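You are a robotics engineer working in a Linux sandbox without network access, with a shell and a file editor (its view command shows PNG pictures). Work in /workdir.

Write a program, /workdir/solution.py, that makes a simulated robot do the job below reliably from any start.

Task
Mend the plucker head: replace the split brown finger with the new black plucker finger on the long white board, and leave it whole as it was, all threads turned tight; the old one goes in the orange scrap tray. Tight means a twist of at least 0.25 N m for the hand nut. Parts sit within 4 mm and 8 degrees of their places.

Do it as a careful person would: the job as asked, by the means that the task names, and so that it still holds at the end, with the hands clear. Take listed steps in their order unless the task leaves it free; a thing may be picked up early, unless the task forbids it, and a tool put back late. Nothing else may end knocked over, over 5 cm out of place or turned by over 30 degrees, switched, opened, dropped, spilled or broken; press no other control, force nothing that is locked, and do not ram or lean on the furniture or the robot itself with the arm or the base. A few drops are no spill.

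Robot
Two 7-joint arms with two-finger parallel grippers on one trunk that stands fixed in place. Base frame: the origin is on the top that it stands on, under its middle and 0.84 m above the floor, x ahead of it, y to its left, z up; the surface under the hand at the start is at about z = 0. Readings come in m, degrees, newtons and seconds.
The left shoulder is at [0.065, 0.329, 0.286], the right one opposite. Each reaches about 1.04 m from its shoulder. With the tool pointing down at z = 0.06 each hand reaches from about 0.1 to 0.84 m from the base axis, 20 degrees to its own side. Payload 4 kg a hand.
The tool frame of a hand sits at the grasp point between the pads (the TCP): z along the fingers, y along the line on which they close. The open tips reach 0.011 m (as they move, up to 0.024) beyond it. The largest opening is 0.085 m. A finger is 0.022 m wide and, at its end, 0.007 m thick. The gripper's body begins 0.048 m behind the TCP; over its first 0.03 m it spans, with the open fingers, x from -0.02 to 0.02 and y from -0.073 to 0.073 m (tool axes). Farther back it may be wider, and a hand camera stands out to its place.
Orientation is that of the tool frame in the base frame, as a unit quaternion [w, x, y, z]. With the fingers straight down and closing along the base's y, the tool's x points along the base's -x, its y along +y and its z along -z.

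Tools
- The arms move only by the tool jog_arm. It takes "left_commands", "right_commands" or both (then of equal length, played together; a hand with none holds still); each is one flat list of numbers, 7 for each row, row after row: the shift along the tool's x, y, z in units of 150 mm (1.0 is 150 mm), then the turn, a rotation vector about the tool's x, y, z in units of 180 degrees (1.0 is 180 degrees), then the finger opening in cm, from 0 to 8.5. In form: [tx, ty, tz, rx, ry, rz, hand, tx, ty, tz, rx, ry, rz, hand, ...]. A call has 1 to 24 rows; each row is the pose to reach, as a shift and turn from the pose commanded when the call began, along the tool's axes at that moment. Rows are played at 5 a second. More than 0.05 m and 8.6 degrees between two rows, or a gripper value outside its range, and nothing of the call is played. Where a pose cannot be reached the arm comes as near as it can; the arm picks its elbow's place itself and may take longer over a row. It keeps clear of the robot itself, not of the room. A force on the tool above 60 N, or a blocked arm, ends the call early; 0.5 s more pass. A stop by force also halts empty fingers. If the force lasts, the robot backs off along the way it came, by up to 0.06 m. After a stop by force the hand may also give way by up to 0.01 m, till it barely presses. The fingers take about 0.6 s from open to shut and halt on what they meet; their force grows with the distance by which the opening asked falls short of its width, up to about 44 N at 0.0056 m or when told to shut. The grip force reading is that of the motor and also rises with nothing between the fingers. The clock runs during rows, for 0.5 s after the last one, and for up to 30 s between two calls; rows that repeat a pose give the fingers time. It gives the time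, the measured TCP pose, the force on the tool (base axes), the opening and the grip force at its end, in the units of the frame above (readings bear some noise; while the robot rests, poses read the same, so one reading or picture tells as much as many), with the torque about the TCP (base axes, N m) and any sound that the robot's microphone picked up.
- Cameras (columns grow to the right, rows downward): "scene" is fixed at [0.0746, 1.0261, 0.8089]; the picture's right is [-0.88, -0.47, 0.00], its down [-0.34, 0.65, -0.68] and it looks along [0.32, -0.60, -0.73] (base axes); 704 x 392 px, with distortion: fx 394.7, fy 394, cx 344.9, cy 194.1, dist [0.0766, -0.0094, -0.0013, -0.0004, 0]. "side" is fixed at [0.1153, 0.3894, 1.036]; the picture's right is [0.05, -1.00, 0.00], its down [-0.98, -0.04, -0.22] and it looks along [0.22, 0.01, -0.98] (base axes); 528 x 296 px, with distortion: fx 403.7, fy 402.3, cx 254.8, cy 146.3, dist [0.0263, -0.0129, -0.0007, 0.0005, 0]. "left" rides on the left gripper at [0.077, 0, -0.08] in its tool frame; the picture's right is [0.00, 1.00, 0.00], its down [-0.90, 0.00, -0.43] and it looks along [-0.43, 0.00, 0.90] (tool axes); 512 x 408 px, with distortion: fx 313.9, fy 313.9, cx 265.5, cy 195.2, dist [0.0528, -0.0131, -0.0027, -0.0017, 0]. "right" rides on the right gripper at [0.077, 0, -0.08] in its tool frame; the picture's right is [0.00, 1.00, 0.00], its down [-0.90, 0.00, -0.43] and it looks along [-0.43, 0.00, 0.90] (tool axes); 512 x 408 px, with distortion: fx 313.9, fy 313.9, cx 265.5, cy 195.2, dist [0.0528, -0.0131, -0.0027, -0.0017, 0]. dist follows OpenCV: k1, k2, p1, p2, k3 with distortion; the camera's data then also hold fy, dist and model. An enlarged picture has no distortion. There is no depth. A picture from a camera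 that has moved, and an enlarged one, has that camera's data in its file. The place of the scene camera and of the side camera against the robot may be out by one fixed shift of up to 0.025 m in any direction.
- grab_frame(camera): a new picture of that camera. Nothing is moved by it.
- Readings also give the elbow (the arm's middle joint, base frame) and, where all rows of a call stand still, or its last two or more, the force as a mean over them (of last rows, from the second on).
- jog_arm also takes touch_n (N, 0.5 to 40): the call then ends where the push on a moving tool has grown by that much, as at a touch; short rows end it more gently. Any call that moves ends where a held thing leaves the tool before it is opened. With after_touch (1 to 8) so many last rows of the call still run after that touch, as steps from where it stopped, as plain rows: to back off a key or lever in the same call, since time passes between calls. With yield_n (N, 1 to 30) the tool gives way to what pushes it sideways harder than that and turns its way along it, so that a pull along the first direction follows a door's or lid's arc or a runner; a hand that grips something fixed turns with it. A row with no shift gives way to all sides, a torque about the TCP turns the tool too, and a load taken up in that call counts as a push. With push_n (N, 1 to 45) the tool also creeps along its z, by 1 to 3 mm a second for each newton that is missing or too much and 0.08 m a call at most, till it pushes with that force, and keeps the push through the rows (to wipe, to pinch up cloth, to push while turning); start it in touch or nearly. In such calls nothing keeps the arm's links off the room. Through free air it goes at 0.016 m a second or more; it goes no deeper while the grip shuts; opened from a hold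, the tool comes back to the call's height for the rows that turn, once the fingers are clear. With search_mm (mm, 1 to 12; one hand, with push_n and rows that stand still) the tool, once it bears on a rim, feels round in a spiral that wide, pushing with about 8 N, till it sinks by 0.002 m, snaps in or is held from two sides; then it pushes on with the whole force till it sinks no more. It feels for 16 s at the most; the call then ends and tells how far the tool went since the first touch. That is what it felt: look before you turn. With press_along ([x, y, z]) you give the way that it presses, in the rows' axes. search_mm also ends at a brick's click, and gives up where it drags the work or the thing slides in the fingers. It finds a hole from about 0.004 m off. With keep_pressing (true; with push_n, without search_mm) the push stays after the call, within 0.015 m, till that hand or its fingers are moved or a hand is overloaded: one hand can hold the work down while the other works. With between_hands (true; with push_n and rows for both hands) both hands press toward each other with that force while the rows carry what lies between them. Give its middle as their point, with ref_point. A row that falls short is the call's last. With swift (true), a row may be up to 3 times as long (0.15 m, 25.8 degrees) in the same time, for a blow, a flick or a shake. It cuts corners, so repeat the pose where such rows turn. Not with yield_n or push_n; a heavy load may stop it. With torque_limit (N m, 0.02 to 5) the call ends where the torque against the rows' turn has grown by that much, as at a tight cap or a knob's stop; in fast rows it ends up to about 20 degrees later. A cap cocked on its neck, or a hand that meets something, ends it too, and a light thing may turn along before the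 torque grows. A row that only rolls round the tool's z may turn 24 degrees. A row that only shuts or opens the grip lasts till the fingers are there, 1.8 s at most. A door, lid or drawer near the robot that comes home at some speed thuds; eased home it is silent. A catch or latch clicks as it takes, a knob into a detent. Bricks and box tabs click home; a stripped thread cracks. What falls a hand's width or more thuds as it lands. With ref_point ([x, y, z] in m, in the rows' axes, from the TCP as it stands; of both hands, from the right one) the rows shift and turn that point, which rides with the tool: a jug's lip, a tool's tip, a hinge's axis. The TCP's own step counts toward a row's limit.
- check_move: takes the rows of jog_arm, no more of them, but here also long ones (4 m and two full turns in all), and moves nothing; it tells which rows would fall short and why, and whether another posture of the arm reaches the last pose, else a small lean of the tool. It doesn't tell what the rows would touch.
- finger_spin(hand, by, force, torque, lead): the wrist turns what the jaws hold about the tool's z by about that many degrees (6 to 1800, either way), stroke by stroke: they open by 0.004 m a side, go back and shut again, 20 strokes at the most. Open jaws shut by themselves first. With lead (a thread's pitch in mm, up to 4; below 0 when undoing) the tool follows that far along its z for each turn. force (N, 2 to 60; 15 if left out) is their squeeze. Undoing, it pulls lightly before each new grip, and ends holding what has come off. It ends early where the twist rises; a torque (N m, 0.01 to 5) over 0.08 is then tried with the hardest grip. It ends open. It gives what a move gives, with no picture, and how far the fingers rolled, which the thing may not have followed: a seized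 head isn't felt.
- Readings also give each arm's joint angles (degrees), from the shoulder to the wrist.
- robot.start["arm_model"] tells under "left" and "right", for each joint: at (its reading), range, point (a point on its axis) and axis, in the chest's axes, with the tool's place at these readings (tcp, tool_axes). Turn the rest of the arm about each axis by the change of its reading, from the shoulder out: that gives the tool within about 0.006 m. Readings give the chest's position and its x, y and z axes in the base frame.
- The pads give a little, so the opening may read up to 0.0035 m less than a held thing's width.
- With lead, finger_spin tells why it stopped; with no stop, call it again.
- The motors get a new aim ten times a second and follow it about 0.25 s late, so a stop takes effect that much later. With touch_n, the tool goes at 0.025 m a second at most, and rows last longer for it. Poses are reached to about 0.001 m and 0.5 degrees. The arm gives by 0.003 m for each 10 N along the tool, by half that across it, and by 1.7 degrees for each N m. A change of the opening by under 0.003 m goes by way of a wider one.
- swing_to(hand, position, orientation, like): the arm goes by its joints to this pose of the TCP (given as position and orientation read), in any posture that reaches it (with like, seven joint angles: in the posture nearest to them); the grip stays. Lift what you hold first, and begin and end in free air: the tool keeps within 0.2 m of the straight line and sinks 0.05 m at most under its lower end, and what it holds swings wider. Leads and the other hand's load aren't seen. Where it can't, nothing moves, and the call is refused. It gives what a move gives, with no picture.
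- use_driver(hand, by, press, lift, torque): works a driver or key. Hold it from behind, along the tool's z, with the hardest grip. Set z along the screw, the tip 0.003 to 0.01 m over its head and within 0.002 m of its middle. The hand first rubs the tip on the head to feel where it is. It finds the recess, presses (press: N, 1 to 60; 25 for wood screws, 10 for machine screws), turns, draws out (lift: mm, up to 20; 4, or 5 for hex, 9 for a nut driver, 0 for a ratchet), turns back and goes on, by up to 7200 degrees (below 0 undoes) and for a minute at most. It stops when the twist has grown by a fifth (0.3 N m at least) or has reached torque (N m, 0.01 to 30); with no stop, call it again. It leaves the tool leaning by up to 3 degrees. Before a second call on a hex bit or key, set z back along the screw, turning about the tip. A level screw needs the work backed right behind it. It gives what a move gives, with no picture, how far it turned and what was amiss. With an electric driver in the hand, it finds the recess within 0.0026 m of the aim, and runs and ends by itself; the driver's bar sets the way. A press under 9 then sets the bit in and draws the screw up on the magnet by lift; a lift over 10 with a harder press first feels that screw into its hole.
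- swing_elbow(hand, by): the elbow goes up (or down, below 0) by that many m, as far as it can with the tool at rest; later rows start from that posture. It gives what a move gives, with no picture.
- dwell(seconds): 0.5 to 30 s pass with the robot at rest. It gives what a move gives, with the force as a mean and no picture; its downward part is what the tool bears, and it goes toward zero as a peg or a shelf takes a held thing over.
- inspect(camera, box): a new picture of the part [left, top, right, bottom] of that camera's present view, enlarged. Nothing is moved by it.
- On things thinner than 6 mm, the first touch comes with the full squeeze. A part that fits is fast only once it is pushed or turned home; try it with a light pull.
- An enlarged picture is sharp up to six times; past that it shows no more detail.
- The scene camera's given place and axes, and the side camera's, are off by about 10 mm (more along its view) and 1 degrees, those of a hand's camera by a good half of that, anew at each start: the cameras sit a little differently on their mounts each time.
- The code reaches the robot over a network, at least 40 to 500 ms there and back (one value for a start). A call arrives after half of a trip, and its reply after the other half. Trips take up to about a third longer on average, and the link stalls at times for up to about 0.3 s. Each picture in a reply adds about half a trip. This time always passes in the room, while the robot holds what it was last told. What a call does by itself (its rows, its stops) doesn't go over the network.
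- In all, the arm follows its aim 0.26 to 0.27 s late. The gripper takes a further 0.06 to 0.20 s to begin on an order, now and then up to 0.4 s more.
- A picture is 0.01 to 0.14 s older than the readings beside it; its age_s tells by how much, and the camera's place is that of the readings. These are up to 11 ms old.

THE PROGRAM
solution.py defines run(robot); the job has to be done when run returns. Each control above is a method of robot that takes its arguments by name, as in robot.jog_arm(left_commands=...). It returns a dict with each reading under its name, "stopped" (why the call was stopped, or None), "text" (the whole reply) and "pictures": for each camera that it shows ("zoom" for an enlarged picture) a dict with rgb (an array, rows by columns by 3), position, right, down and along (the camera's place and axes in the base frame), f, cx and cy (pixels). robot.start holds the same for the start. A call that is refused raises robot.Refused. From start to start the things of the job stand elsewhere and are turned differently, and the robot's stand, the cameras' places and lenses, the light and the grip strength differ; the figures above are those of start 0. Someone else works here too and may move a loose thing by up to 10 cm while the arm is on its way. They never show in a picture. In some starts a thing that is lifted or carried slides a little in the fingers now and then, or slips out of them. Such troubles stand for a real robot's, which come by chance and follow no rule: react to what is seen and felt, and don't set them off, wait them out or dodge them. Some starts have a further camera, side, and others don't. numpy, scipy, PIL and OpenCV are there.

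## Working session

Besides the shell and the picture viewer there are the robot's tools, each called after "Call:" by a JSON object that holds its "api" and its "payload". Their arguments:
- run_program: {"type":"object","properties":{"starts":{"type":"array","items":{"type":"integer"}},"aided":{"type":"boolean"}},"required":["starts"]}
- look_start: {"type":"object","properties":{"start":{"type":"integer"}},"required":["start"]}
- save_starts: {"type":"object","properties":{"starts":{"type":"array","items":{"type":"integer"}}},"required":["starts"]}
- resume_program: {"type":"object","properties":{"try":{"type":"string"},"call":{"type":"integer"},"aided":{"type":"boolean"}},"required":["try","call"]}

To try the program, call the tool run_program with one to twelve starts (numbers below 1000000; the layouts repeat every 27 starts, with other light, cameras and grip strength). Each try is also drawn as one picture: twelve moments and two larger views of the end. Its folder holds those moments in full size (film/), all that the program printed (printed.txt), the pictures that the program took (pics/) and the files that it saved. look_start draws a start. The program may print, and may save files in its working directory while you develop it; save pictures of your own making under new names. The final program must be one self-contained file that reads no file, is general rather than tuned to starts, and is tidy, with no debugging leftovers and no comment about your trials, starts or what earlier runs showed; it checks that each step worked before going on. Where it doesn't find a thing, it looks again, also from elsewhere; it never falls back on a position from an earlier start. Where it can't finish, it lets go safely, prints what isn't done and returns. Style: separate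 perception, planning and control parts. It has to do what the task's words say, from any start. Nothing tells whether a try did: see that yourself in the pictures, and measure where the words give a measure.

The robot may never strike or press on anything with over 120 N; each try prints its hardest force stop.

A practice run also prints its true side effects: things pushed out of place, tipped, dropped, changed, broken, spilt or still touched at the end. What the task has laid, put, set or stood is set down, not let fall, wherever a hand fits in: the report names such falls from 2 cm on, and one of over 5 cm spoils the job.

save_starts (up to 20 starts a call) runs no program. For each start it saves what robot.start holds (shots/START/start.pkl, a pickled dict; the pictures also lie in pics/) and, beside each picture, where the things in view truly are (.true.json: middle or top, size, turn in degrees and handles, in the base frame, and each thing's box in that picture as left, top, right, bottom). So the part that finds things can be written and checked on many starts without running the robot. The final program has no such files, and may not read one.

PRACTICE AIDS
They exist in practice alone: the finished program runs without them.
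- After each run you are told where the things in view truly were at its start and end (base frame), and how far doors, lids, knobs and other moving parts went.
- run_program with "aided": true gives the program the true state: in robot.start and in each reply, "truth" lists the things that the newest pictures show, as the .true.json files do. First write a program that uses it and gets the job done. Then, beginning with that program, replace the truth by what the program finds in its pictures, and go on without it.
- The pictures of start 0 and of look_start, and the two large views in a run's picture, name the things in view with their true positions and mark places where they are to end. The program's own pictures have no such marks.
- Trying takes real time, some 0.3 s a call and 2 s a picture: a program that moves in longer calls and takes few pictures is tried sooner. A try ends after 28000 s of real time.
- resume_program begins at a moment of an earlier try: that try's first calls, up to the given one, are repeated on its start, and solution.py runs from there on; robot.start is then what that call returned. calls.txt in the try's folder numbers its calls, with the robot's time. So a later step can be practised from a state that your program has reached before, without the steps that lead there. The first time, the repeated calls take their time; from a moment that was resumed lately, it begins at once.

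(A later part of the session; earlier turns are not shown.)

```bash
cd /workdir; cat src/a_base.py src/b_view.py
```

```text
"""Mend the plucker head: swap its split brown finger for the new black one.

The left arm does the work and sees with its hand camera. The program looks over the bench,
picks the next step from what it sees, does it and looks again, so that a part that slipped
or was moved is simply found anew. Sections: geometry, perception, planning, control, job.
Lengths are in metres and angles in degrees unless a name says otherwise.
"""
from collections import Counter
from dataclasses import dataclass, field
from itertools import islice, product

import cv2
import numpy as np
from scipy.ndimage import map_coordinates
from scipy.optimize import least_squares
from scipy.spatial.transform import Rotation


class Setback(Exception):
    """A step went wrong in a way that looking again may put right."""


# ======================================================================================
# Geometry: poses, the shapes of the parts and of the hand, and what is known of the bench
# ======================================================================================

UP = np.array([0.0, 0.0, 1.0])
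FINGERS_DOWN = np.diag([1.0, -1.0, -1.0])


def rotation(vector):
    """Matrix of a rotation vector."""
    return cv2.Rodrigues(np.radians(np.asarray(vector, float)))[0]


def rotation_vector(matrix):
    return Rotation.from_matrix(matrix).as_rotvec(degrees=True)


def attitude(tilt, towards):
    """Rotation that tips the z axis towards a bearing and keeps the y axis level."""
    return rotation(towards * UP) @ rotation([0, tilt, 0])


def heading(angle):
    """Level unit vector at this bearing."""
    return np.array([np.cos(np.radians(angle)), np.sin(np.radians(angle)), 0.0])


def bearing(vector):
    return np.degrees(np.arctan2(vector[1], vector[0]))


def wrap(angle, period=360.0):
    return (angle + period / 2) % period - period / 2


def level_distance(a, b):
    return np.hypot(a[0] - b[0], a[1] - b[1])


@dataclass
class Pose:
    """A place and a rotation. A part's own z is its axis, pointing to its top."""
    p: np.ndarray = field(default_factory=lambda: np.zeros(3))
    R: np.ndarray = field(default_factory=lambda: np.eye(3))

    def __matmul__(self, other):
        return Pose(self.apply(other.p), self.R @ other.R)

    def apply(self, points):
        return np.asarray(points) @ self.R.T + self.p

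    def inverse(self):
        return Pose(-self.R.T @ self.p, self.R.T)

    def nudged(self, change):
        """Shifted by change[:3] and turned about its own place by change[3:]."""
        return Pose(self.p + change[:3], rotation(change[3:]) @ self.R)

    def spun(self, angle):
        """Turned about its own axis."""
        return Pose(self.p, self.R @ rotation(angle * UP))

    @property
    def axis(self):
        return self.R[:, 2]

    @property
    def tilt(self):
        return np.degrees(np.arccos(np.clip(self.R[2, 2], -1, 1)))

    @property
    def spin(self):
        return bearing(self.R[:, 0])


def tool_rotation(yaw, lean):
    """The tool pointing down with its camera towards yaw, its tips leaning that same way."""
    return attitude(-lean, yaw) @ FINGERS_DOWN


def stance_of(tool, near):
    """A tool pose as six numbers that blend well: place, lean as a level rotation vector, yaw.

    The yaw is counted through full turns, as the wrist does, and taken nearest to `near`.
    """
    lean = (180 - tool.tilt) * heading(bearing(tool.axis) - 90)
    yaw = bearing(rotation(-lean) @ tool.R[:, 0])
    return np.r_[tool.p, lean[:2], near + wrap(yaw - near)]


def pose_of(stance):
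    return Pose(stance[:3], rotation([*stance[3:5], 0]) @ rotation(stance[5] * UP) @ FINGERS_DOWN)


def raised(stance, height):
    return stance + [0, 0, height, 0, 0, 0]


def alike(stance, other, distance, angle):
    return np.abs((stance - other) / np.repeat([distance, angle], 3)).max() < 1


def blend(start, goal, step, turn=7.0):
    """Stances on the straight way to the goal, no more than a step and a turn apart."""
    change = goal - start
    count = int(np.ceil(max(np.linalg.norm(change[:3]) / step, np.linalg.norm(change[3:]) / turn, 1)))
    return np.linspace(start, goal, count + 1)[1:]


def circle(radius, z, centre=(0, 0), count=24):
    angle = np.linspace(0, 2 * np.pi, count, endpoint=False)
    return np.c_[centre[0] + radius * np.cos(angle), centre[1] + radius * np.sin(angle), np.full(count, z)]


@dataclass(eq=False)
class Shape:
    """Something turned: convex sections (z0, r0, z1, r1) along its axis, perhaps with holes."""
    name: str
    colour: str
    sections: list
    holes: list = ()
    copies: list = ((0, 0),)

    def __post_init__(self):
        self.pieces = [np.vstack([circle(r, z, centre, 64 if r > 0.05 else 24) for z, r in ((z0, r0), (z1, r1))])
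                       for centre in self.copies for z0, r0, z1, r1 in self.sections]
        self.points = np.vstack([*self.pieces, *self.holes])
        self.radius = np.linalg.norm(self.points[:, :2], axis=1).max()

    def lowest(self, pose):
        return pose.apply(self.points)[:, 2].min()

    def resting(self, place, turn):
        """The pose with this rotation that just touches the level surface at the place."""
        return Pose(place - UP * self.lowest(Pose(R=turn)), turn)


@dataclass(eq=False)
class Part(Shape):
    """A shape that the hand moves."""
    width: float = 0.0      # between the pads
    pinches: tuple = (0.0,) # where on its axis the pads may aim, best first
    backs: tuple = ()       # how far the TCP may stay behind that point, best first
    slant: int = 0          # the most that the tool may slant against its axis
    seat: float = 0.0       # height of its middle above the hub's underside when fitted
    entry: float = 0.0      # how far it slides down into that seat
    lying: int = 0          # its tilt when it lies on its side
    attitudes: list = ()    # ways that it may come to rest

    def grips(self, slant=180):
        """Poses of the part in the tool frame, the most natural first."""
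        most = min(slant, self.slant)
        for pinch, angle, back in product(self.pinches, sorted(range(-most, most + 1, 5), key=abs), self.backs):
            turn = tool_rotation(0, angle)
            yield Pose(pinch * UP - back * turn[:, 2], turn).inverse()


SOCKETS = [0.068 * heading(45 * k)[:2] for k in range(8)]
THREAD_PITCH, THREAD_LENGTH = 0.0015, 0.009
TRAY_SIZE, TRAY_FLOOR, TRAY_RIM = np.array([0.164, 0.124]), 0.004, 0.034
BOARD_THICKNESS = 0.014

FINGER = dict(sections=[(-0.035, 0.0082, -0.021, 0.0082), (-0.021, 0.0127, -0.015, 0.0127),
                        (-0.015, 0.0095, 0.035, 0.0055)],
              width=0.017, pinches=(0.006, 0.018, 0.028), backs=(0.014, 0.018, 0.022, 0.025), slant=135,
              seat=0.050, entry=0.014, lying=98,
              attitudes=[np.eye(3)] + [attitude(98, way) for way in range(0, 360, 30)]
              + [attitude(50, way) for way in range(0, 360, 60)])
NEW = Part("new finger", "black", **FINGER)
OLD = Part("split finger", "brown", **FINGER)
NUT = Part("hand nut", "red", [(-0.0145, 0.011, -0.0075, 0.011), (-0.0075, 0.0205, 0.0075, 0.0205)],
           width=0.041, backs=(0.010, 0.014, 0.018, 0.022), slant=135, seat=0.0895, entry=0.018, lying=90,
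           attitudes=[np.eye(3), FINGERS_DOWN] + [attitude(90, way) for way in range(0, 360, 30)]
           + [attitude(40, way) for way in range(0, 360, 60)])
PLATE = Part("finger plate", "blue", [(-0.020, 0.092, -0.016, 0.092), (-0.016, 0.017, 0.020, 0.017)],
             holes=[circle(0.0105, -0.018, socket) for socket in SOCKETS],
             width=0.034, pinches=(0.002,), backs=(0.015,), slant=30, seat=0.055, entry=0.058,
             attitudes=[attitude(0, spin) for spin in (0, 15, 30)])
DISC = Shape("plate without its holes", PLATE.colour, PLATE.sections)

# The hub's origin is the middle of its underside; its x axis points to the socket to be mended.
HUB = Shape("hub", "steel", [(0.0, 0.095, 0.029, 0.095), (0.029, 0.007, 0.093, 0.007)])
BARE_FINGER = [(0.029, 0.013, 0.035, 0.013), (0.035, 0.0095, 0.085, 0.006)]
COVERED_FINGER = [(0.039, 0.0095, 0.085, 0.006)]


def fingers_in(sockets, covered):
    """What shows of the fingers in these sockets, with or without the plate over them."""
    return Shape("fingers", "finger", COVERED_FINGER if covered else BARE_FINGER, copies=[SOCKETS[k] for k in sockets])


def tip_reach(width):
    """How far the jaws reach beyond the TCP at this opening."""
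    return np.interp(width, [0.016, 0.03, 0.04, 0.06, 0.085], [0.024, 0.0233, 0.0223, 0.0187, 0.011])


def jaw_pieces(width):
    """Convex pieces of both jaws in the tool frame, each as the corners of two rectangles."""
    half, tip = width / 2, tip_reach(width)
    lofts = [((tip, 0.011, half, half + 0.0075), (tip - 0.038, 0.011, half, half + 0.0075)),
             ((tip - 0.010, 0.009, half, half + 0.013), (tip - 0.046, 0.014, half + 0.002, half + 0.022)),
             ((tip - 0.040, 0.014, half + 0.002, half + 0.024), (-0.062, 0.020, 0.004, min(0.073, half + 0.056)))]
    return [np.array([(sx * x, side * y, z) for z, x, *ys in loft for y in ys for sx in (-1, 1)])
            for loft in lofts for side in (-1, 1)]


def hand_points(width):
    """Points on the outside of the hand in the tool frame: jaws, palm, body, camera and wrist."""
    points = []
    for near, far in (piece.reshape(2, 2, 2, 3) for piece in jaw_pieces(width)):
        corners = np.linspace(near, far, 5)
        points.append(np.linspace(corners[:, :, 0], corners[:, :, 1], 3).reshape(-1, 3))
    points.append(list(product((-0.02, 0, 0.02), np.linspace(-0.03, 0.03, 7), [-0.048])))
    points.append(list(product((0.05, 0.078, 0.106), (-0.022, 0, 0.022), (-0.07, -0.11))))
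    points += [circle(0.042, -0.08), circle(0.048, -0.13), circle(0.06, -0.17, (0.03, 0)), circle(0.05, -0.25)]
    return np.vstack(points)


@dataclass
class Bench:
    """What is known of the things on the bench. A part that is missing from `parts` is not known."""
    hub: Pose = None
    tray: Pose = None
    parts: dict = field(default_factory=dict)
    room: np.ndarray = None     # rows of x, y and the distance from there to anything but bare board
    tight: bool = True

    @property
    def level(self):
        """Height of the board."""
        return self.hub.p[2] if self.hub else BOARD_THICKNESS

    def seat(self, part):
        """The pose of a part when it is fitted."""
        centre = SOCKETS[0] if part in (OLD, NEW) else (0, 0)
        return self.hub @ Pose(np.array([*centre, part.seat]))

    def fitted(self, part, above=0.004):
        """Whether the part sits in its seat, or straight over it by no more than `above`."""
        pose, seat = self.parts.get(part), self.seat(part)
        return (pose is not None and pose.tilt < 8 and level_distance(pose.p, seat.p) < 0.004
                and pose.p[2] - seat.p[2] < above)

    def lies_on(self, part, base):
        """Whether the part is on the hub or the plate, whichever is given."""
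        pose, under = self.parts.get(part), self.hub if base is HUB else self.parts.get(base)
        return (pose is not None and under is not None and level_distance(pose.p, under.p) < base.radius
                and pose.p[2] > base.lowest(under))

    def within_tray(self, pose):
        return (np.abs(self.tray.inverse().apply(pose.p)) < [*TRAY_SIZE / 2 - 0.005, 0.045]).all()

    def in_tray(self, part):
        return part in self.parts and self.within_tray(self.parts[part])

    def overhang(self, points):
        """How far low points stand out beyond the board, where there may be things that are not known."""
        low, board = points[points[:, 2] < 0.16, :2], self.room[self.room[:, 2] > 0.01, :2]
        return np.maximum(board.min(0) - low, low - board.max(0)).max(initial=0) if len(board) else 0

    def things(self, but=()):
        """Shapes and poses of the known things, with the seven sound fingers as one."""
        known = [(part, pose) for part, pose in self.parts.items() if part not in but]
        if self.hub and HUB not in but:
            known += [(HUB, self.hub), (fingers_in(range(1, 8), self.fitted(PLATE)), self.hub)]
        return known


# ======================================================================================
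# Perception: colour classes, outlines, and fitting the parts' shapes to them
# ======================================================================================

FAIR_MATCH, GOOD_MATCH, SURE_MATCH = 0.42, 0.62, 0.74


def grown(mask, pixels):
    kernel = cv2.getStructuringElement(cv2.MORPH_ELLIPSE, (2 * pixels + 1,) * 2)
    return cv2.dilate(mask.astype(np.uint8), kernel).astype(bool)


def balanced(rgb):
    """The picture, smoothed and scaled so that its white surfaces come out as 1, 1, 1."""
    image = cv2.GaussianBlur(rgb.astype(np.float32), (0, 0), 0.8)
    high, low = image.max(2), image.min(2)
    pale = (low > 0.7 * high) & (high > 0.5 * np.percentile(high, 90))
    unclipped = pale & (high < 245)
    cast = np.median(image[unclipped], 0) if unclipped.sum() > 500 else np.ones(3)
    white = max(np.percentile(high[pale], 70), 160.0) if pale.sum() > 500 else 200.0
    return image * (cast.mean() / cast / white).astype(np.float32)


def colour_classes(image):
    """Masks of the colours in the job."""
    hue, _, value = cv2.split(cv2.cvtColor(image, cv2.COLOR_RGB2HSV))
    strength = (value - image.min(2)) / (value + 0.05)
    around = cv2.morphologyEx(value, cv2.MORPH_CLOSE, np.ones((61, 61), np.uint8))
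    warm = np.abs(hue - 30) < 18
    classes = {"blue": (np.abs(hue - 218) < 22) & (strength > 0.27),
               "red": (np.abs(wrap(hue + 12)) < 24) & (strength > 0.24),
               "orange": warm & ((strength > 0.5) | (strength > 0.3) & (value > 0.65))}
    dark = ((value < 0.17) | (value < 0.33) & (value < 0.6 * around)) & ~(classes["blue"] | classes["red"])
    classes["brown"] = warm & (strength > 0.14) & (value < 0.65) & ~classes["orange"]
    classes["black"] = dark & ~(warm & (strength > 0.22))
    classes["finger"] = dark | classes["brown"] & (strength > 0.22)
    contrast = np.linalg.norm(np.gradient(cv2.GaussianBlur(value, (0, 0), 1.2)), axis=0) / value.clip(0.05)
    classes["bare"] = (value > 0.45) & (value < 1.12) & (strength < 0.15) & (contrast < 0.03)
    return classes


class Camera:
    """The hand camera: its lens, and its mount in the tool frame."""

    def __init__(self, picture, tool):
        self.K = np.array([[picture["f"], 0, picture["cx"]],
                           [0, picture.get("fy", picture["f"]), picture["cy"]], [0, 0, 1]])
        self.size = picture["rgb"].shape[:2]
        self.maps = cv2.initUndistortRectifyMap(self.K, np.array(picture.get("dist", np.zeros(5))), None,
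                                                self.K, self.size[::-1], cv2.CV_32FC1)
        self.valid = ~grown(cv2.remap(np.ones(self.size, np.uint8), *self.maps, cv2.INTER_NEAREST) == 0, 2)
        axes = np.c_[picture["right"], picture["down"], picture["along"]]
< truncated lines 343-366 >
...xels to the metre at this place."""
        return self.camera.K[0, 0] / np.linalg.norm(place - self.eye.p)

    def outline(self, points):
        pixels = self.project(points)
        return pixels[cv2.convexHull(pixels.astype(np.float32), returnPoints=False)[:, 0]]

    def paint(self, pieces, holes=()):
        """Mask of the pixels that these convex pieces cover."""
        mask = np.zeros(self.camera.size, np.uint8)
        for group, value in ((pieces, 1), (holes, 0)):
            for piece in group:
                cv2.fillConvexPoly(mask, np.round(self.outline(piece) * 8).astype(np.int32), value, cv2.LINE_8, 3)
        return mask

    def silhouette(self, shape, pose):
        return self.paint(map(pose.apply, shape.pieces), map(pose.apply, shape.holes))

    def gaps(self, shape, pose, pixels):
        """Signed distance in pixels from the shape's silhouette, negative inside it."""
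        def gap(points):
            corners = self.outline(pose.apply(points))
            side = np.roll(corners, -1, 0) - corners
            normal = side[:, ::-1] * [1, -1] / (np.linalg.norm(side, axis=1, keepdims=True) + 1e-9)
            return (pixels @ normal.T - (normal * corners).sum(1)).max(1)
        solid = np.min([gap(piece) for piece in shape.pieces], 0)
        return np.max([solid] + [-gap(hole) for hole in shape.holes], 0)


class Sight:
    """What a view shows of one colour, leaving out the jaws and the small things that are known."""

    def __init__(self, view, colour, things=()):
        self.view, self.open = view, view.open.copy()
        for shape, pose in things:
            if shape not in (HUB, PLATE):
                self.open &= ~grown(view.silhouette(shape, pose), 3)
        self.mask = cv2.medianBlur(view.classes[colour].astype(np.uint8), 3)
        self.edges = self._edges()

    def _edges(self):
        """Border pixels of the colour, each moved to where the picture changes most."""
        border = np.array(np.nonzero((self.mask > cv2.erode(self.mask, np.ones((3, 3), np.uint8))) & self.open))
        slope = np.array(np.gradient(cv2.GaussianBlur(self.mask.astype(np.float32), (0, 0), 1.5)))
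        slope = slope[:, border[0], border[1]]
        normal = -slope / (np.linalg.norm(slope, axis=0) + 1e-9)
        steps = np.arange(-2.5, 3.6, 0.5)
        line = border[:, :, None] + normal[:, :, None] * steps
        profile = np.stack([map_coordinates(self.view.image[..., c], line, order=1, mode="nearest")
                            for c in range(3)], -1)
        change = np.linalg.norm(profile[:, 2:] - profile[:, :-2], axis=-1) ** 4 + 1e-12
        return (border + normal * (change @ steps[1:-1] / change.sum(1)))[::-1].T

    def edges_near(self, shape, pose, gate, most=160):
        pixels = self.edges[np.abs(self.view.gaps(shape, pose, self.edges)) < gate]
        return pixels[np.linspace(0, len(pixels) - 1, min(most, len(pixels))).astype(int)]

    def blobs(self):
        """Middle and area of each patch of the colour."""
        solid = cv2.morphologyEx(self.mask & self.open, cv2.MORPH_OPEN, np.ones((5, 5), np.uint8))
        contours = cv2.findContours(solid, cv2.RETR_EXTERNAL, cv2.CHAIN_APPROX_SIMPLE)[0]
        moments = [cv2.moments(cv2.convexHull(contour)) for contour in contours]
        return [(np.array([m["m10"], m["m01"]]) / m["m00"], m["m00"]) for m in moments]

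    def tally(self, shape, pose):
        """Counts of pixels inside the silhouette and on a rim round it: all, and those of the colour."""
        inside = self.view.silhouette(shape, pose)
        x, y, width, height = cv2.boundingRect(inside)
        window = np.s_[max(y - 6, 0):y + height + 6, max(x - 6, 0):x + width + 6]
        inside, visible, colour = inside[window] > 0, self.open[window], self.mask[window] > 0
        rim = grown(inside, 5) & ~grown(inside, 1)
        return np.array([np.count_nonzero(area & visible & kind) for area in (inside, rim) for kind in (True, colour)])


def match(shape, pose, sights):
    """How well the shape explains the pictures: 1 if it is all of its colour and its rim is not."""
    inside, hits, rim, spills = sum(sight.tally(shape, pose) for sight in sights)
    return hits / (inside + 20) - spills / (rim + 1)


def misfit(seen, gate):
    """Residuals of (view, shape, pose, pixels) that grow only slowly for stray edges."""
    gaps = np.concatenate([view.gaps(shape, pose, pixels) for view, shape, pose, pixels in seen]) / (gate / 4)
    return 0.75 * np.sign(gaps) * np.sqrt(np.log1p(gaps ** 2))


def fit_pose(shape, guess, sights, spread, axes=np.eye(3)):
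    """The pose near the guess whose silhouettes lie on the colour's edges in all the pictures.

    spread says how far the guess may be off in each shift and turn along the axes.
    """
    def pose(x):
        return guess.nudged(((x * spread).reshape(2, 3) @ axes.T).ravel())

    x = np.zeros(6)
    widest = max(spread[:3]) * max(sight.view.scale(guess.p) for sight in sights)
    for gate in np.geomspace(max(1.3 * widest, 8), 3, 3):
        edges = [(sight.view, sight.edges_near(shape, pose(x), gate)) for sight in sights]
        x = least_squares(lambda x: np.r_[x, misfit([(view, shape, pose(x), pixels) for view, pixels in edges], gate)],
                          x, max_nfev=12, ftol=1e-3).x
    return pose(x)


def find_whole_head(views, level):
    """Roughly where the head stands on the board: a plate with a nut over it, both at their heights."""
    blues, reds = ([Sight(view, part.colour) for view in views] for part in (PLATE, NUT))
    places = [np.r_[sight.view.on_plane(middle, level + PLATE.seat - 0.016)[:2], level]
              for sight in blues for middle, _ in sight.blobs()]
    scores = [match(DISC, Pose(place + PLATE.seat * UP), blues) + match(NUT, Pose(place + NUT.seat * UP), reds)
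              for place in places]
    return places[np.argmax(scores)] if max(scores, default=0) > 0.6 else None


def calibrate(camera, views, head):
    """Fit the camera's mount to views of the whole head from several sides; returns the head's exact place."""
    shapes = [DISC, NUT]
    sights = [(k, Sight(view, shape.colour)) for view in views for k, shape in enumerate(shapes)]
    spread, mount = np.r_[[0.006] * 3, [0.6] * 3, [0.02, 0.02, 0.02, 0, 0, 0] * 2], camera.mount

    def poses(x):
        change = (x * spread).reshape(3, 6)
        camera.mount = mount.nudged(change[0])
        for view in views:
            view.eye = view.tool @ camera.mount
        return [Pose(head + part.seat * UP).nudged(change[k]) for k, part in ((1, PLATE), (2, NUT))]

    def residuals(x):
        now = poses(x)
        return np.r_[x, misfit([(view, shapes[k], now[k], pixels) for view, k, pixels in edges], gate)]

    x = np.zeros(len(spread))
    for gate in (30, 12, 5, 3):
        edges = [(sight.view, k, sight.edges_near(shapes[k], poses(x)[k], gate)) for k, sight in sights]
        x = least_squares(residuals, x, max_nfev=12, ftol=1e-3).x
    return poses(x)[0].p - PLATE.seat * UP


def settled(part, pose):
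    """The pose in the nearest attitude in which the part rests on a level surface."""
    if part is PLATE:
        return Pose(pose.p, attitude(0, pose.spin))
    tilt = min((0, part.lying, 180) if part is NUT else (0, part.lying), key=lambda tilt: abs(tilt - pose.tilt))
    return Pose(pose.p, attitude(tilt, bearing(pose.axis)))


def supports(part, place, bench):
    """Heights at which the underside of a part at this place can be."""
    heights = [bench.level - BOARD_THICKNESS, bench.level]
    bases = [pose for shape, pose in bench.things(but=[part]) if shape in (HUB, PLATE)]
    if not bench.hub or any(level_distance(place, pose.p) < HUB.radius + 0.025 for pose in bases):
        heights += list(bench.level + np.arange(0.015, 0.1, 0.015))
    return heights


def guesses_from_blob(part, sights, sight, middle, bench):
    """The likeliest few resting poses of a part that shows as a patch with this middle."""
    best = []
    for turn in part.attitudes:
        rise = -part.lowest(Pose(R=turn))
        poses = [Pose(sight.view.on_plane(middle, height + rise), turn) for height in supports(
            part, sight.view.on_plane(middle, bench.level + 0.04), bench)]
        best.append(max(((match(part, pose, sights), pose) for pose in poses), key=lambda pair: pair[0]))
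    return [pose for score, pose in sorted(best, key=lambda pair: -pair[0])[:3] if score > 0.25]


def find_part(part, views, bench, expected=None):
    """Poses where the views show the part, best first. The expected pose is tried first."""
    sights = [Sight(view, part.colour, bench.things(but=[part])) for view in views]

    def rated(pose):
        heights = supports(part, pose.p, bench)
        rests = heights[0] - 0.008 < part.lowest(pose) < heights[-1] + 0.012
        return match(part, pose, sights) * rests

    def fitted(guess):
        """Score and pose; a part is taken to lean on something only if that fits clearly better."""
        level = fit_pose(part, settled(part, guess), sights, [0.01, 0.01, 0.01, 0, 0, 10])
        leaning = fit_pose(part, guess, sights, [0.01, 0.01, 0.01, 15, 15, 15])
        return max((rated(level), level), (rated(leaning) - 0.07, leaning), key=lambda pair: pair[0])

    found = [fitted(expected)] if expected else []
    if found and found[0][0] > SURE_MATCH:
        return [found[0][1]]
    for sight in sights:
        for middle, area in sight.blobs():
            place = sight.view.on_plane(middle, bench.level + 0.03)
            size = area / (np.pi * (part.radius * sight.view.scale(place)) ** 2)
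            known = any(score > SURE_MATCH and level_distance(place, pose.p) < 0.02 for score, pose in found)
            if 0.3 < size < 5 and on_bench(place) and not known:
                found += [fitted(guess) for guess in guesses_from_blob(part, sights, sight, middle, bench)]
    poses = []
    for score, pose in sorted(found, key=lambda pair: -pair[0]):
        if score > GOOD_MATCH and all(level_distance(pose.p, other.p) > 0.03 for other in poses):
            poses.append(pose)
    return poses


def on_bench(place):
    """Whether a place is on the part of the counter that the left hand can work on."""
    return 0.12 < place[0] < 0.62 and -0.06 < place[1] < 0.96


def nut_way_up(pose, views):
    """The nut's pose with its axis through its top. A brass ring marks the underside."""
    brass = []
    for view, end in product(views, (-1, 1)):
        line = view.eye.p - pose.p
        if end * pose.axis @ line > 0.6 * np.linalg.norm(line):
            ring = [[pose.apply(circle(radius, end * 0.0145))] for radius in (0.0085, 0.005)]
            seen = view.open & (view.paint(*ring) > 0)
            if seen.sum() > 20:
                brass.append(end * (0.5 - view.classes["red"][seen].mean()))
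    return Pose(pose.p, pose.R @ FINGERS_DOWN) if sum(brass) > 0 else pose


def find_hub(views, bench, guess, covered):
    """The hub's pose from its ring of fingers, spun like the guess as nearly as the ring allows."""
    loose = [(part, pose) for part, pose in bench.parts.items() if not bench.fitted(part) or part is NUT]
    sights = [Sight(view, "finger", loose) for view in views]
    ring, sound = fingers_in(range(8), covered), fingers_in(range(1, 8), covered)
    spread = [0.005, 0.005, 0, 0, 0, 4]
    hub = fit_pose(ring, guess, sights, spread)
    if match(sound, hub, sights) < GOOD_MATCH:
        places = sorted((sights[0].view.on_plane(middle, guess.p[2] + 0.05) for middle, _ in sights[0].blobs()),
                        key=lambda place: abs(level_distance(place, guess.p) - 0.068))[:4]
        hubs = [Pose(place - 0.068 * heading(way) - 0.05 * UP, attitude(0, guess.spin + wrap(way - guess.spin, 45)))
                for place in places for way in range(0, 360, 6)]
        hub = fit_pose(ring, max([hub] + hubs, key=lambda pose: match(ring, pose, sights)), sights, spread)
    return hub if match(ring, hub, sights) > 0.5 else None


def odd_sockets(views, hub, covered):
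    """The sockets that are empty or hold a brown finger, the plainest case first."""
    def shares(colour):
        sights = [Sight(view, colour) for view in views]
        tallies = [sum(sight.tally(fingers_in([k], covered), hub) for sight in sights) for k in range(8)]
        return np.array([(hits + 20 * (colour == "finger")) / (inside + 20) for inside, hits, _, _ in tallies])

    black = shares("finger") - shares("brown")
    return [k for k in np.argsort(black) if black[k] < 0.5 * np.median(black)]


def find_tray(views, bench):
    """The pose of the tray's underside, with x along its length, if a view shows all of it."""
    trays = []
    for view in views:
        mask = cv2.morphologyEx(view.classes["orange"].astype(np.uint8), cv2.MORPH_OPEN, np.ones((3, 3), np.uint8))
        for contour in cv2.findContours(grown(mask & view.open, 1).astype(np.uint8), cv2.RETR_EXTERNAL,
                                        cv2.CHAIN_APPROX_SIMPLE)[0]:
            rim = np.array([view.on_plane(pixel, bench.level + TRAY_RIM)[:2] for pixel in cv2.convexHull(contour)[:, 0]])
            middle, size, angle = cv2.minAreaRect(rim.astype(np.float32))
            error = np.abs(np.sort(size)[::-1] - TRAY_SIZE).max()
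            if error < 0.02 and on_bench(middle):
                trays.append((error, Pose(np.r_[middle, bench.level], attitude(0, angle + 90 * (size[0] < size[1])))))
    return min(trays, key=lambda pair: pair[0])[1] if trays else None


def measure_room(views, level, cell=0.005):
    """Rows of x, y and the distance from there to the nearest place that no view shows as bare board."""
    grid = np.stack([*np.mgrid[0.1:0.6:cell, -0.1:1.0:cell]], -1)
    bare = np.zeros(grid.shape[:2], np.uint8)
    for view in views:
        pixels = view.project(np.dstack([grid, np.full(bare.shape, level)])).astype(np.float32)
        mask = ~grown(~(view.classes["bare"] & view.open), 5)
        bare |= cv2.remap(mask.astype(np.uint8), pixels[..., 0], pixels[..., 1], cv2.INTER_NEAREST)
    _, patches, stats, _ = cv2.connectedComponentsWithStats(bare)
    bare &= (stats[:, cv2.CC_STAT_AREA] * cell ** 2 > 0.02)[patches]
    return np.dstack([grid, cell * cv2.distanceTransform(bare, cv2.DIST_L2, 5)])[::2, ::2].reshape(-1, 3)


def check_grip(part, grip, view, bench):
    """The part's pose in the tool frame as the view shows it, or None if it does not show it well.

    Between the pads a part can only slide, along its axis or downwards.
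    """
    sights = [Sight(view, part.colour, bench.things(but=[part]))]
    held = view.tool @ grip
    slides = [Pose(held.p - way * distance, held.R) for way in (held.axis, UP) for distance in np.arange(-12, 36, 2) / 1000]
    best = max(slides, key=lambda pose: match(part, pose, sights) - 2 * np.linalg.norm(pose.p - held.p))
    pose = fit_pose(part, best, sights, [0.0003, 0.0002, 0.001, 0, 0, 0], view.tool.R)
    return view.tool.inverse() @ pose if match(part, pose, sights) > GOOD_MATCH else None
```

```bash
cd /workdir; sed -n 50,85p src/b_view.py; cat src/c_plan.py
```

```text
        self.size = picture["rgb"].shape[:2]
        self.maps = cv2.initUndistortRectifyMap(self.K, np.array(picture.get("dist", np.zeros(5))), None,
                                                self.K, self.size[::-1], cv2.CV_32FC1)
        self.valid = ~grown(cv2.remap(np.ones(self.size, np.uint8), *self.maps, cv2.INTER_NEAREST) == 0, 2)
        axes = np.c_[picture["right"], picture["down"], picture["along"]]
        self.mount = tool.inverse() @ Pose(np.array(picture["position"]), Rotation.from_matrix(axes).as_matrix())


class View:
    """One picture of the hand camera, free of distortion, with the hand's state at that time."""

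    def __init__(self, camera, rgb, tool, width):
        self.camera, self.tool, self.eye = camera, tool, tool @ camera.mount
        self.image = balanced(cv2.remap(np.ascontiguousarray(rgb), *camera.maps, cv2.INTER_LINEAR,
                                        borderMode=cv2.BORDER_REPLICATE))
        self.classes = colour_classes(self.image)
        self.open = camera.valid & ~grown(self.paint([tool.apply(piece) for piece in jaw_pieces(width)]), 3)

    def project(self, points):
        local = (points - self.eye.p) @ self.eye.R
        return local[..., :2] / np.maximum(local[..., 2:], 0.01) * np.diag(self.camera.K)[:2] + self.camera.K[:2, 2]

    def on_plane(self, pixel, height):
        """Where the pixel's ray meets the level plane at this height."""
        ray = self.eye.R @ np.linalg.solve(self.camera.K, [*pixel, 1.0])
        return self.eye.p + ray * (height - self.eye.p[2]) / min(ray[2], -1e-3)

    def scale(self, place):
        """Pixels to the metre at this place."""
        return self.camera.K[0, 0] / np.linalg.norm(place - self.eye.p)

    def outline(self, points):
        pixels = self.project(points)
        return pixels[cv2.convexHull(pixels.astype(np.float32), returnPoints=False)[:, 0]]

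    def paint(self, pieces, holes=()):


# ======================================================================================
# Planning: what to do next, where to hold a part, and ways that the arm can go
# ======================================================================================

JAW_GAP = 0.011             # how much wider than a part the jaws open
WIDE_OPEN = 0.085
READY_JOINTS = np.array([0.0, -12, 0, 130, 0, 40, 0])
SHELF_HEIGHT = 0.44
SPINS = range(0, 360, 15)
ASIDE, IN_PLACE = "aside", "in its place"


def next_step(bench):
    """The part to move next and where it goes, or None when the job is done."""
    if not (bench.in_tray(OLD) and bench.fitted(NEW)):
        if bench.fitted(NUT, above=0.03):
            return NUT, ASIDE
        if bench.lies_on(PLATE, HUB):
            return PLATE, ASIDE
        return (NEW if bench.in_tray(OLD) else OLD), IN_PLACE
    if not bench.fitted(PLATE):
        return (NUT, ASIDE) if bench.lies_on(NUT, HUB) or bench.lies_on(NUT, PLATE) else (PLATE, IN_PLACE)
    return None if bench.fitted(NUT) and bench.tight else (NUT, IN_PLACE)


def free_spins(part):
    """Turns about its own axis that make no difference to a part. The plate goes back as it was."""
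    return (0,) if part is PLATE else SPINS


def shelf_front(y):
    """Shelves overhang the back of the counter, deeper on the left."""
    return np.interp(y, [0.40, 0.46], [0.430, 0.398])


def shelf_gap(points):
    return np.hypot((shelf_front(points[:, 1]) - points[:, 0]).clip(0), (SHELF_HEIGHT - points[:, 2]).clip(0)).min()


def wrist_limit(y):
    """How far ahead the wrist may come."""
    return shelf_front(y) - 0.053


def rise_needed(points, obstacles, beside, above):
    """How far the points must go up to pass upright cylinders (x, y, radius, top) with these margins."""
    near = np.linalg.norm(points[:, None, :2] - obstacles[:, :2], axis=-1) < obstacles[:, 2] + beside
    return max((np.where(near, obstacles[:, 3], -1) + above - points[:, 2:]).max(), 0)


@dataclass
class Posture:
    stance: np.ndarray
    joints: np.ndarray


@dataclass
class Way:
    ready: Posture      # the posture to swing into first, or None
    waypoints: list     # through free air
    end: Posture


class Body:
    """Points on the hand and on what it holds, in the tool frame. A held part is given room to slide."""

    def __init__(self, width, part=None, grip=None):
        self.points = np.vstack([hand_points(width)] + ([grip.apply(part.points)] if part else []))
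        self.headroom = 0.035 if part else 0.018


class ArmModel:
    """An arm's kinematics, to foresee how its joints will follow the tool."""

    def __init__(self, start, side):
        model = start["arm_model"][side]
        chest = Pose(np.array(start["chest position"]), np.array(start["chest axes"]).T)
        self.rest, self.range = np.array(model["at"]), np.array(model["range"])
        self.points, self.axes = chest.apply(model["point"]), np.array(model["axis"]) @ chest.R.T
        self.tool = chest @ Pose(np.array(model["tcp"]), Rotation.from_matrix(np.array(model["tool_axes"]).T).as_matrix())
        self.shoulder, self.hand_length = self.points[1], np.linalg.norm(self.tool.p - self.points[5])

    def forward(self, joints):
        """The tool's pose, and a point on and the direction of each joint's axis."""
        link, points, axes = Pose(), [], []
        for point, axis, angle in zip(self.points, self.axes, joints - self.rest):
            points.append(link.apply(point))
            axes.append(link.R @ axis)
            turn = rotation(axis * angle)
            link = link @ Pose(point - turn @ point, turn)
        return link @ self.tool, np.array(points), np.array(axes)

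    def wrist(self, tool):
        return tool.p - self.hand_length * tool.axis

    def outwards(self, place):
        return bearing(place - self.shoulder)

    def stance(self, tool):
        """The tool's stance with the wrist as little wound up as it can be."""
        return stance_of(tool, self.outwards(self.wrist(tool)))

    def ready(self, facing=0.0):
        """The arm unwound, its elbow up and its hand well above the bench."""
        joints = READY_JOINTS - facing * np.eye(7)[0]
        return Posture(self.stance(self.forward(joints)[0]), joints)

    def reaches(self, tool):
        wrist = self.wrist(tool)
        return (tool.tilt > 123 and 0.253 < np.linalg.norm(wrist - self.shoulder) < 0.7
                and wrist[0] <= wrist_limit(wrist[1]))

    def follow(self, posture, waypoints):
        """The posture after going through the waypoints, or None if a joint or the shelf forbids it."""
        stance, joints = posture.stance, posture.joints
        limits = np.maximum(self.range[:, 1] - 3, np.abs(joints) + 0.5)
        for waypoint in waypoints:
            for stance in blend(stance, waypoint, 0.015, 5):
                goal, before = pose_of(stance), joints
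                for _ in range(2):
                    tool, points, axes = self.forward(joints)
                    slopes = np.hstack([np.cross(axes, tool.p - points), axes])
                    error = np.r_[goal.p - tool.p, cv2.Rodrigues(goal.R @ tool.R.T)[0].ravel()]
                    joints = joints + np.degrees(slopes @ np.linalg.solve(slopes.T @ slopes + 1e-4 * np.eye(6), error))
                wrist = self.wrist(goal)
                strained = (np.abs(joints) > limits).any() or np.abs(joints - before).max() > 20
                cramped = (wrist[0] > wrist_limit(wrist[1]) + 0.006
                           or shelf_gap(np.linspace(points[3], wrist, 4)[:2]) < 0.078
                           or shelf_gap(np.linspace(wrist, goal.p, 7)[:4]) < 0.047)
                if strained or cramped:
                    return None
        return Posture(stance, joints)


class Planner:
    """Chooses holds, places and ways from what is known of the bench."""

    def __init__(self, arm, bench):
        self.arm, self.bench = arm, bench
        self.missed = []    # tool poses at which a grasp has failed

    def obstacles(self, floor, but=()):
        """Upright cylinders (x, y, radius, top) round the floor, the arm's column and the known things."""
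        rows = [[0, 0, 10, floor], [*self.arm.shoulder[:2], 0.06, 0.2]]
        for shape, pose in self.bench.things(but):
            for piece in map(pose.apply, shape.pieces):
                middle = piece.mean(0)[:2]
                rows.append([*middle, np.linalg.norm(piece[:, :2] - middle, axis=1).max(), piece[:, 2].max()])
        if self.bench.tray:
            corners = np.array([(1, 1), (1, -1), (-1, -1), (-1, 1)]) * TRAY_SIZE / 2
            rim = np.linspace(corners, np.roll(corners, 1, 0), 12, endpoint=False).reshape(-1, 2)
            rows += [[x, y, 0.008, z] for x, y, z in self.bench.tray.apply(np.c_[rim, np.full(len(rim), TRAY_RIM)])]
        return np.array(rows)

    def clear(self, stances, body, but=()):
        """The stances, each raised till the body is well clear of everything."""
        obstacles = self.obstacles(self.bench.level + 0.006, but)
        return [raised(stance, rise_needed(pose_of(stance).apply(body.points), obstacles, 0.018, body.headroom))
                for stance in stances]

    def routes(self, start, goal, body, but=()):
        """Lists of waypoints through free air to the clear stance over the goal, the lowest first."""
        start, goal = self.clear([start, goal], body, but)
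        line = blend(start, goal, 0.015, 6)
        heights = np.array(self.clear(line, body, but))[:, 2]
        if np.allclose(heights, line[:, 2]):
            yield [start, goal]
        for height in max(start[2], *heights) + np.array([0, 0.04, 0.09]):
            yield [start, raised(start, height - start[2]), raised(goal, height - goal[2]), goal]

    def way(self, posture, stances, body, but=(), down=False):
        """A way to above the first of the stances that the arm can get to, or come down into.

        If there is none from this posture, the way begins with a swing into a ready one.
        """
        stances = list(islice(stances, 8))
        for swing, goal in product((False, True), stances):
            ready = self.arm.ready(self.arm.outwards(self.arm.wrist(pose_of(goal)))) if swing else None
            start = ready or posture
            for waypoints in self.routes(start.stance, goal, body, but):
                end = self.arm.follow(start, waypoints + [goal] * down)
                if end:
                    return Way(ready, waypoints, end)
        return None

    def viewpoints(self, mount, target, distance, turn, leans, aside=0.0):
        """Stances from which the camera sees the target, turned by so much from looking straight outwards."""
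        for lean in leans:
            axes = tool_rotation(self.arm.outwards(target) + turn, lean)
            tool = Pose(target - axes @ mount.apply(distance * np.array([aside, -0.1, 1])), axes)
            wrist = self.arm.wrist(tool)
            tool.p[0] -= np.clip(wrist[0] + 0.004 - wrist_limit(wrist[1]), 0, 0.2 * distance)
            if self.arm.reaches(tool):
                yield self.arm.stance(tool)

    def holds(self, part, pose, grip, spins):
        """Stances in which the hand can hold the part in this pose with this grip, the best first."""
        tools = [pose.spun(spin) @ grip.inverse() for spin in spins]
        tools = [tool for tool in tools if abs(tool.R[2, 1]) < 0.3 and self.arm.reaches(tool)]
        if not tools:
            return []
        floor = min(self.bench.level, max(part.lowest(pose), self.bench.level - BOARD_THICKNESS))
        obstacles, hand = self.obstacles(floor, but=[part]), hand_points(part.width + JAW_GAP)
        choices = []
        for tool in tools:
            stance, points = self.arm.stance(tool), tool.apply(hand)
            tightness = sum(rise_needed(points, obstacles, beside, 0.001) > 0 for beside in (0.002, 0.005, 0.009))
            wound = abs(stance[5] - self.arm.outwards(self.arm.wrist(tool)))
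            if tightness < 3 and wound < 165:
                cost = tightness + wound / 90 + 6 * abs(tool.R[2, 1]) + 25 * self.bench.overhang(points)
                choices.append((cost, stance))
        return [stance for _, stance in sorted(choices, key=lambda pair: pair[0])]

    def placing(self, posture, part, grip, goals):
        """A way to hold the gripped part in the first of the goals that can be reached."""
        stances = (stance for goal in goals for stance in self.holds(part, goal, grip, free_spins(part))[:4])
        return self.way(posture, stances, Body(part.width, part, grip), but=[part], down=True)

    def grasping(self, posture, part, goals, slant):
        """A way to grasp the part so that it can then be brought to one of the goals."""
        pose = self.bench.parts[part]
        for grip in part.grips(slant):
            stances = [stance for stance in self.holds(part, pose, grip, SPINS)
                       if not any(alike(stance, other, 0.008, 16) for other in self.missed)]
            if stances and any(self.holds(part, goal, grip, SPINS) for goal in goals):
                way = self.way(posture, stances, Body(part.width + JAW_GAP), down=True)
                if way and self.placing(way.end, part, pose_of(way.end.stance).inverse() @ pose, goals):
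                    return way
        return None

    def spots(self, part):
        """Free places on the board to set a part down, the best first. The roomiest is kept for the plate."""
        places = np.c_[self.bench.room[:, :2], np.full(len(self.bench.room), self.bench.level)]
        known = self.obstacles(0, but=[part])[1:]
        apart = (np.linalg.norm(places[:, None, :2] - known[:, :2], axis=-1) - known[:, 2]).min(1)
        room = np.minimum(self.bench.room[:, 2], apart)
        reach = np.linalg.norm((places - self.arm.shoulder)[:, :2], axis=1)
        usable = (reach > 0.25) & (reach < 0.55) & (places[:, 0] < wrist_limit(places[:, 1]) - 0.01)
        if part is PLATE:
            usable &= (apart > part.radius + 0.006) & (room > 0.7 * part.radius)
            merit = room.clip(0, 0.12) - 0.1 * np.linalg.norm(places - self.bench.hub.p, axis=1)
        else:
            if self.bench.lies_on(PLATE, HUB):
                kept = places[np.argmax(room * usable)]
                room = np.minimum(room, np.linalg.norm(places - kept, axis=1) - PLATE.radius)
            usable &= room > 0.035
            merit = room.clip(0, 0.065) - 0.1 * np.linalg.norm(places - self.bench.hub.p, axis=1)
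        chosen = []
        for place in places[usable][np.argsort(-merit[usable])]:
            if len(chosen) < 5 and all(level_distance(place, other) > 0.04 for other in chosen):
                chosen.append(place)
        return chosen

    def places(self, part):
        """Poses in which the part is where the job wants it. The split finger goes in as flat as it can."""
        if part is not OLD:
            return [self.bench.seat(part)]
        floor = self.bench.tray.p + TRAY_FLOOR * UP
        return [OLD.resting(floor, attitude(tilt, self.arm.outwards(floor) + 180 + way))
                for tilt in (OLD.lying, 55, 40, 0) for way in (0, -30, 30, -60, 60, 180, 120, -120)]

    def upright_rests(self, part):
        return [part.resting(spot, attitude(0, self.bench.hub.spin)) for spot in self.spots(part)]

    def lying_rests(self, part):
        """Poses on its side from which the part can be taken up again and stood upright."""
        if part is PLATE:
            return []
        grips = [grip for grip in part.grips(55) if grip.tilt < 128]

        def handy(pose):
            if self.bench.overhang(pose.apply([0.09 * UP])):
                return False
            stances = (stance for grip in grips for stance in self.holds(part, pose, grip, (0, 180)))
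            return self.way(self.arm.ready(), islice(stances, 2), Body(part.width + JAW_GAP), but=[part], down=True)

        poses = (part.resting(spot, attitude(part.lying, way)) for spot in self.spots(part) for way in range(0, 360, 30))
        return list(islice(filter(handy, poses), 8))
```

```bash
cd /workdir; cat src/d_arm.py
```

```text
# ======================================================================================
# Control: moving the arm, and the things it does by feel
# ======================================================================================

MOST_ROWS = 24
TIGHTENING_TORQUE = 0.45    # N m; the job asks for at least 0.25


class Arm:
    """One arm, moved in stances of the base frame."""

    def __init__(self, robot, side):
        self.robot, self.side, self.reading = robot, side, robot.start
        self.model = ArmModel(robot.start, side)
        self.opening = min(self.width, WIDE_OPEN)
        self.load = None    # the part that should be in the jaws

    def _read(self, name):
        return np.array(self.reading[f"{self.side}_{name}"])

    @property
    def width(self):
        return float(self._read("gripper_width"))

    @property
    def tool(self):
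        w, x, y, z = self._read("orientation")
        return Pose(self._read("position"), Rotation.from_quat([x, y, z, w]).as_matrix())

    @property
    def joints(self):
        return self._read("joint angles")

    @property
    def stance(self):
        joints, outwards = self.joints, bearing(self.model.wrist(self.tool) - self.model.shoulder)
        return stance_of(self.tool, outwards - joints[6] - joints[4] * np.cos(np.radians(joints[5])))

    @property
    def posture(self):
        return Posture(self.stance, self.joints)

    def picture(self):
        return self.robot.grab_frame(camera=self.side)["pictures"][self.side]["rgb"]

    def _call(self, tool, **arguments):
        """Use one of the robot's tools; returns why it stopped early, if it did."""
        try:
            self.reading = getattr(self.robot, tool)(**arguments)
        except self.robot.Refused as refusal:
            raise Setback(f"{tool} was refused: {refusal}") from refusal
        stopped = self.reading["stopped"] or ""
        if self.load and (self.width < 0.6 * self.load.width or "left the tool" in stopped):
            part, self.load = self.load, None
            raise Setback(f"the {part.name} slipped out of the jaws")
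        return stopped

    def _play(self, stances, **options):
        here, rows = self.tool.inverse(), []
        for stance in stances:
            row = here @ pose_of(stance)
            rows += [*row.p / 0.15, *rotation_vector(row.R) / 180, 100 * self.opening]
        return self._call("jog_arm", **{f"{self.side}_commands": [float(number) for number in rows]}, **options)

    def move(self, goal, step=0.035, **limits):
        """Go straight to the stance. With a limit on force or torque, returns whether that ended the move."""
        stances = blend(self.stance, goal, step)
        for first in range(0, len(stances), MOST_ROWS):
            stopped = self._play(stances[first:first + MOST_ROWS], **limits)
            if stopped and limits and "blocked" not in stopped:
                return True
            if stopped:
                raise Setback(stopped)
        return False

    def make_sure_of(self, goal, within):
        if np.linalg.norm(goal[:3] - self.tool.p) > within:
            raise Setback("the arm fell short")

    def settle(self, goal):
        """Take out the small error that a move leaves."""
        for _ in range(3):
            if np.linalg.norm(goal[:3] - self.tool.p) > 0.0008:
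                self.move(self.stance + 0.85 * (goal - self.stance))
        self.make_sure_of(goal, 0.003)

    def line_up(self, goal):
        """Settle straight above the stance."""
        self.settle(raised(goal, self.tool.p[2] - goal[2]))

    def feel(self, height, force):
        """Go slowly up or down to the height; returns whether something was met on the way."""
        return self.move(raised(self.stance, height - self.tool.p[2]), step=0.004, touch_n=force)

    def grip(self, opening):
        self.opening = opening
        self._play([self.stance])

    def let_go(self):
        self.load = None
        self.grip(min(self.width + JAW_GAP, WIDE_OPEN))

    def swing(self, tool, joints):
        x, y, z, w = Rotation.from_matrix(tool.R).as_quat().tolist()
        stopped = self._call("swing_to", hand=self.side, position=tool.p.tolist(), orientation=[w, x, y, z],
                             like=joints.tolist())
        if stopped:
            raise Setback(stopped)

    def _downwards(self):
        return (self.tool.R.T @ -UP).tolist()

    def feel_for_hole(self):
        """Press the held part down and circle with it till it sinks in."""
        self._play([self.stance] * 2, push_n=8, search_mm=4, press_along=self._downwards())

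    def held_fast(self):
        """Whether what the jaws hold resists a light pull."""
        return self.move(raised(self.stance, 0.006), step=0.0015, touch_n=7)

    def _spin(self, by, **options):
        """Turn the nut along its thread, stroke by stroke; the jaws are open afterwards unless it came off."""
        self.load = None
        stopped = self._call("finger_spin", hand=self.side, by=by, lead=float(np.sign(by)) * 1000 * THREAD_PITCH,
                             force=25, **options)
        self.opening = 0.0 if "still held" in stopped else self.width
        return stopped

    def unscrew(self, seat_height):
        """Undo the nut between the shut jaws till it comes away. seat_height is the TCP's when it is tight."""
        for _ in range(7):
            if not self.held_fast():
                return
            loose = self.tool.p[2] > seat_height + 0.003
            self._spin(-1800, **({"torque": 0.3} if loose else {}))
            self.grip(0)
            self.load = NUT
        self.let_go()
        raise Setback("the nut does not come off")

    def start_thread(self):
        """Turn the held nut on the stud's end, pressing lightly, till its thread has caught."""
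        for _ in range(3):
            start = self.stance
            for _ in range(2):
                self._play(blend(self.stance, self.stance - [0, 0, 0, 0, 0, 90], 1), push_n=5, torque_limit=0.3)
            if self.held_fast():
                return
            self.feel(start[2] - 0.002, 3)
            self.let_go()
            self.move(start)
            self.grip(0)
            self.load = NUT
        raise Setback("the nut's thread does not catch")

    def tighten(self):
        """Run the nut down till the twist has risen to the tightening torque."""
        for _ in range(7):
            if "rose to the torque" in self._spin(1800, torque=TIGHTENING_TORQUE):
                return
        raise Setback("the nut does not come tight")
```

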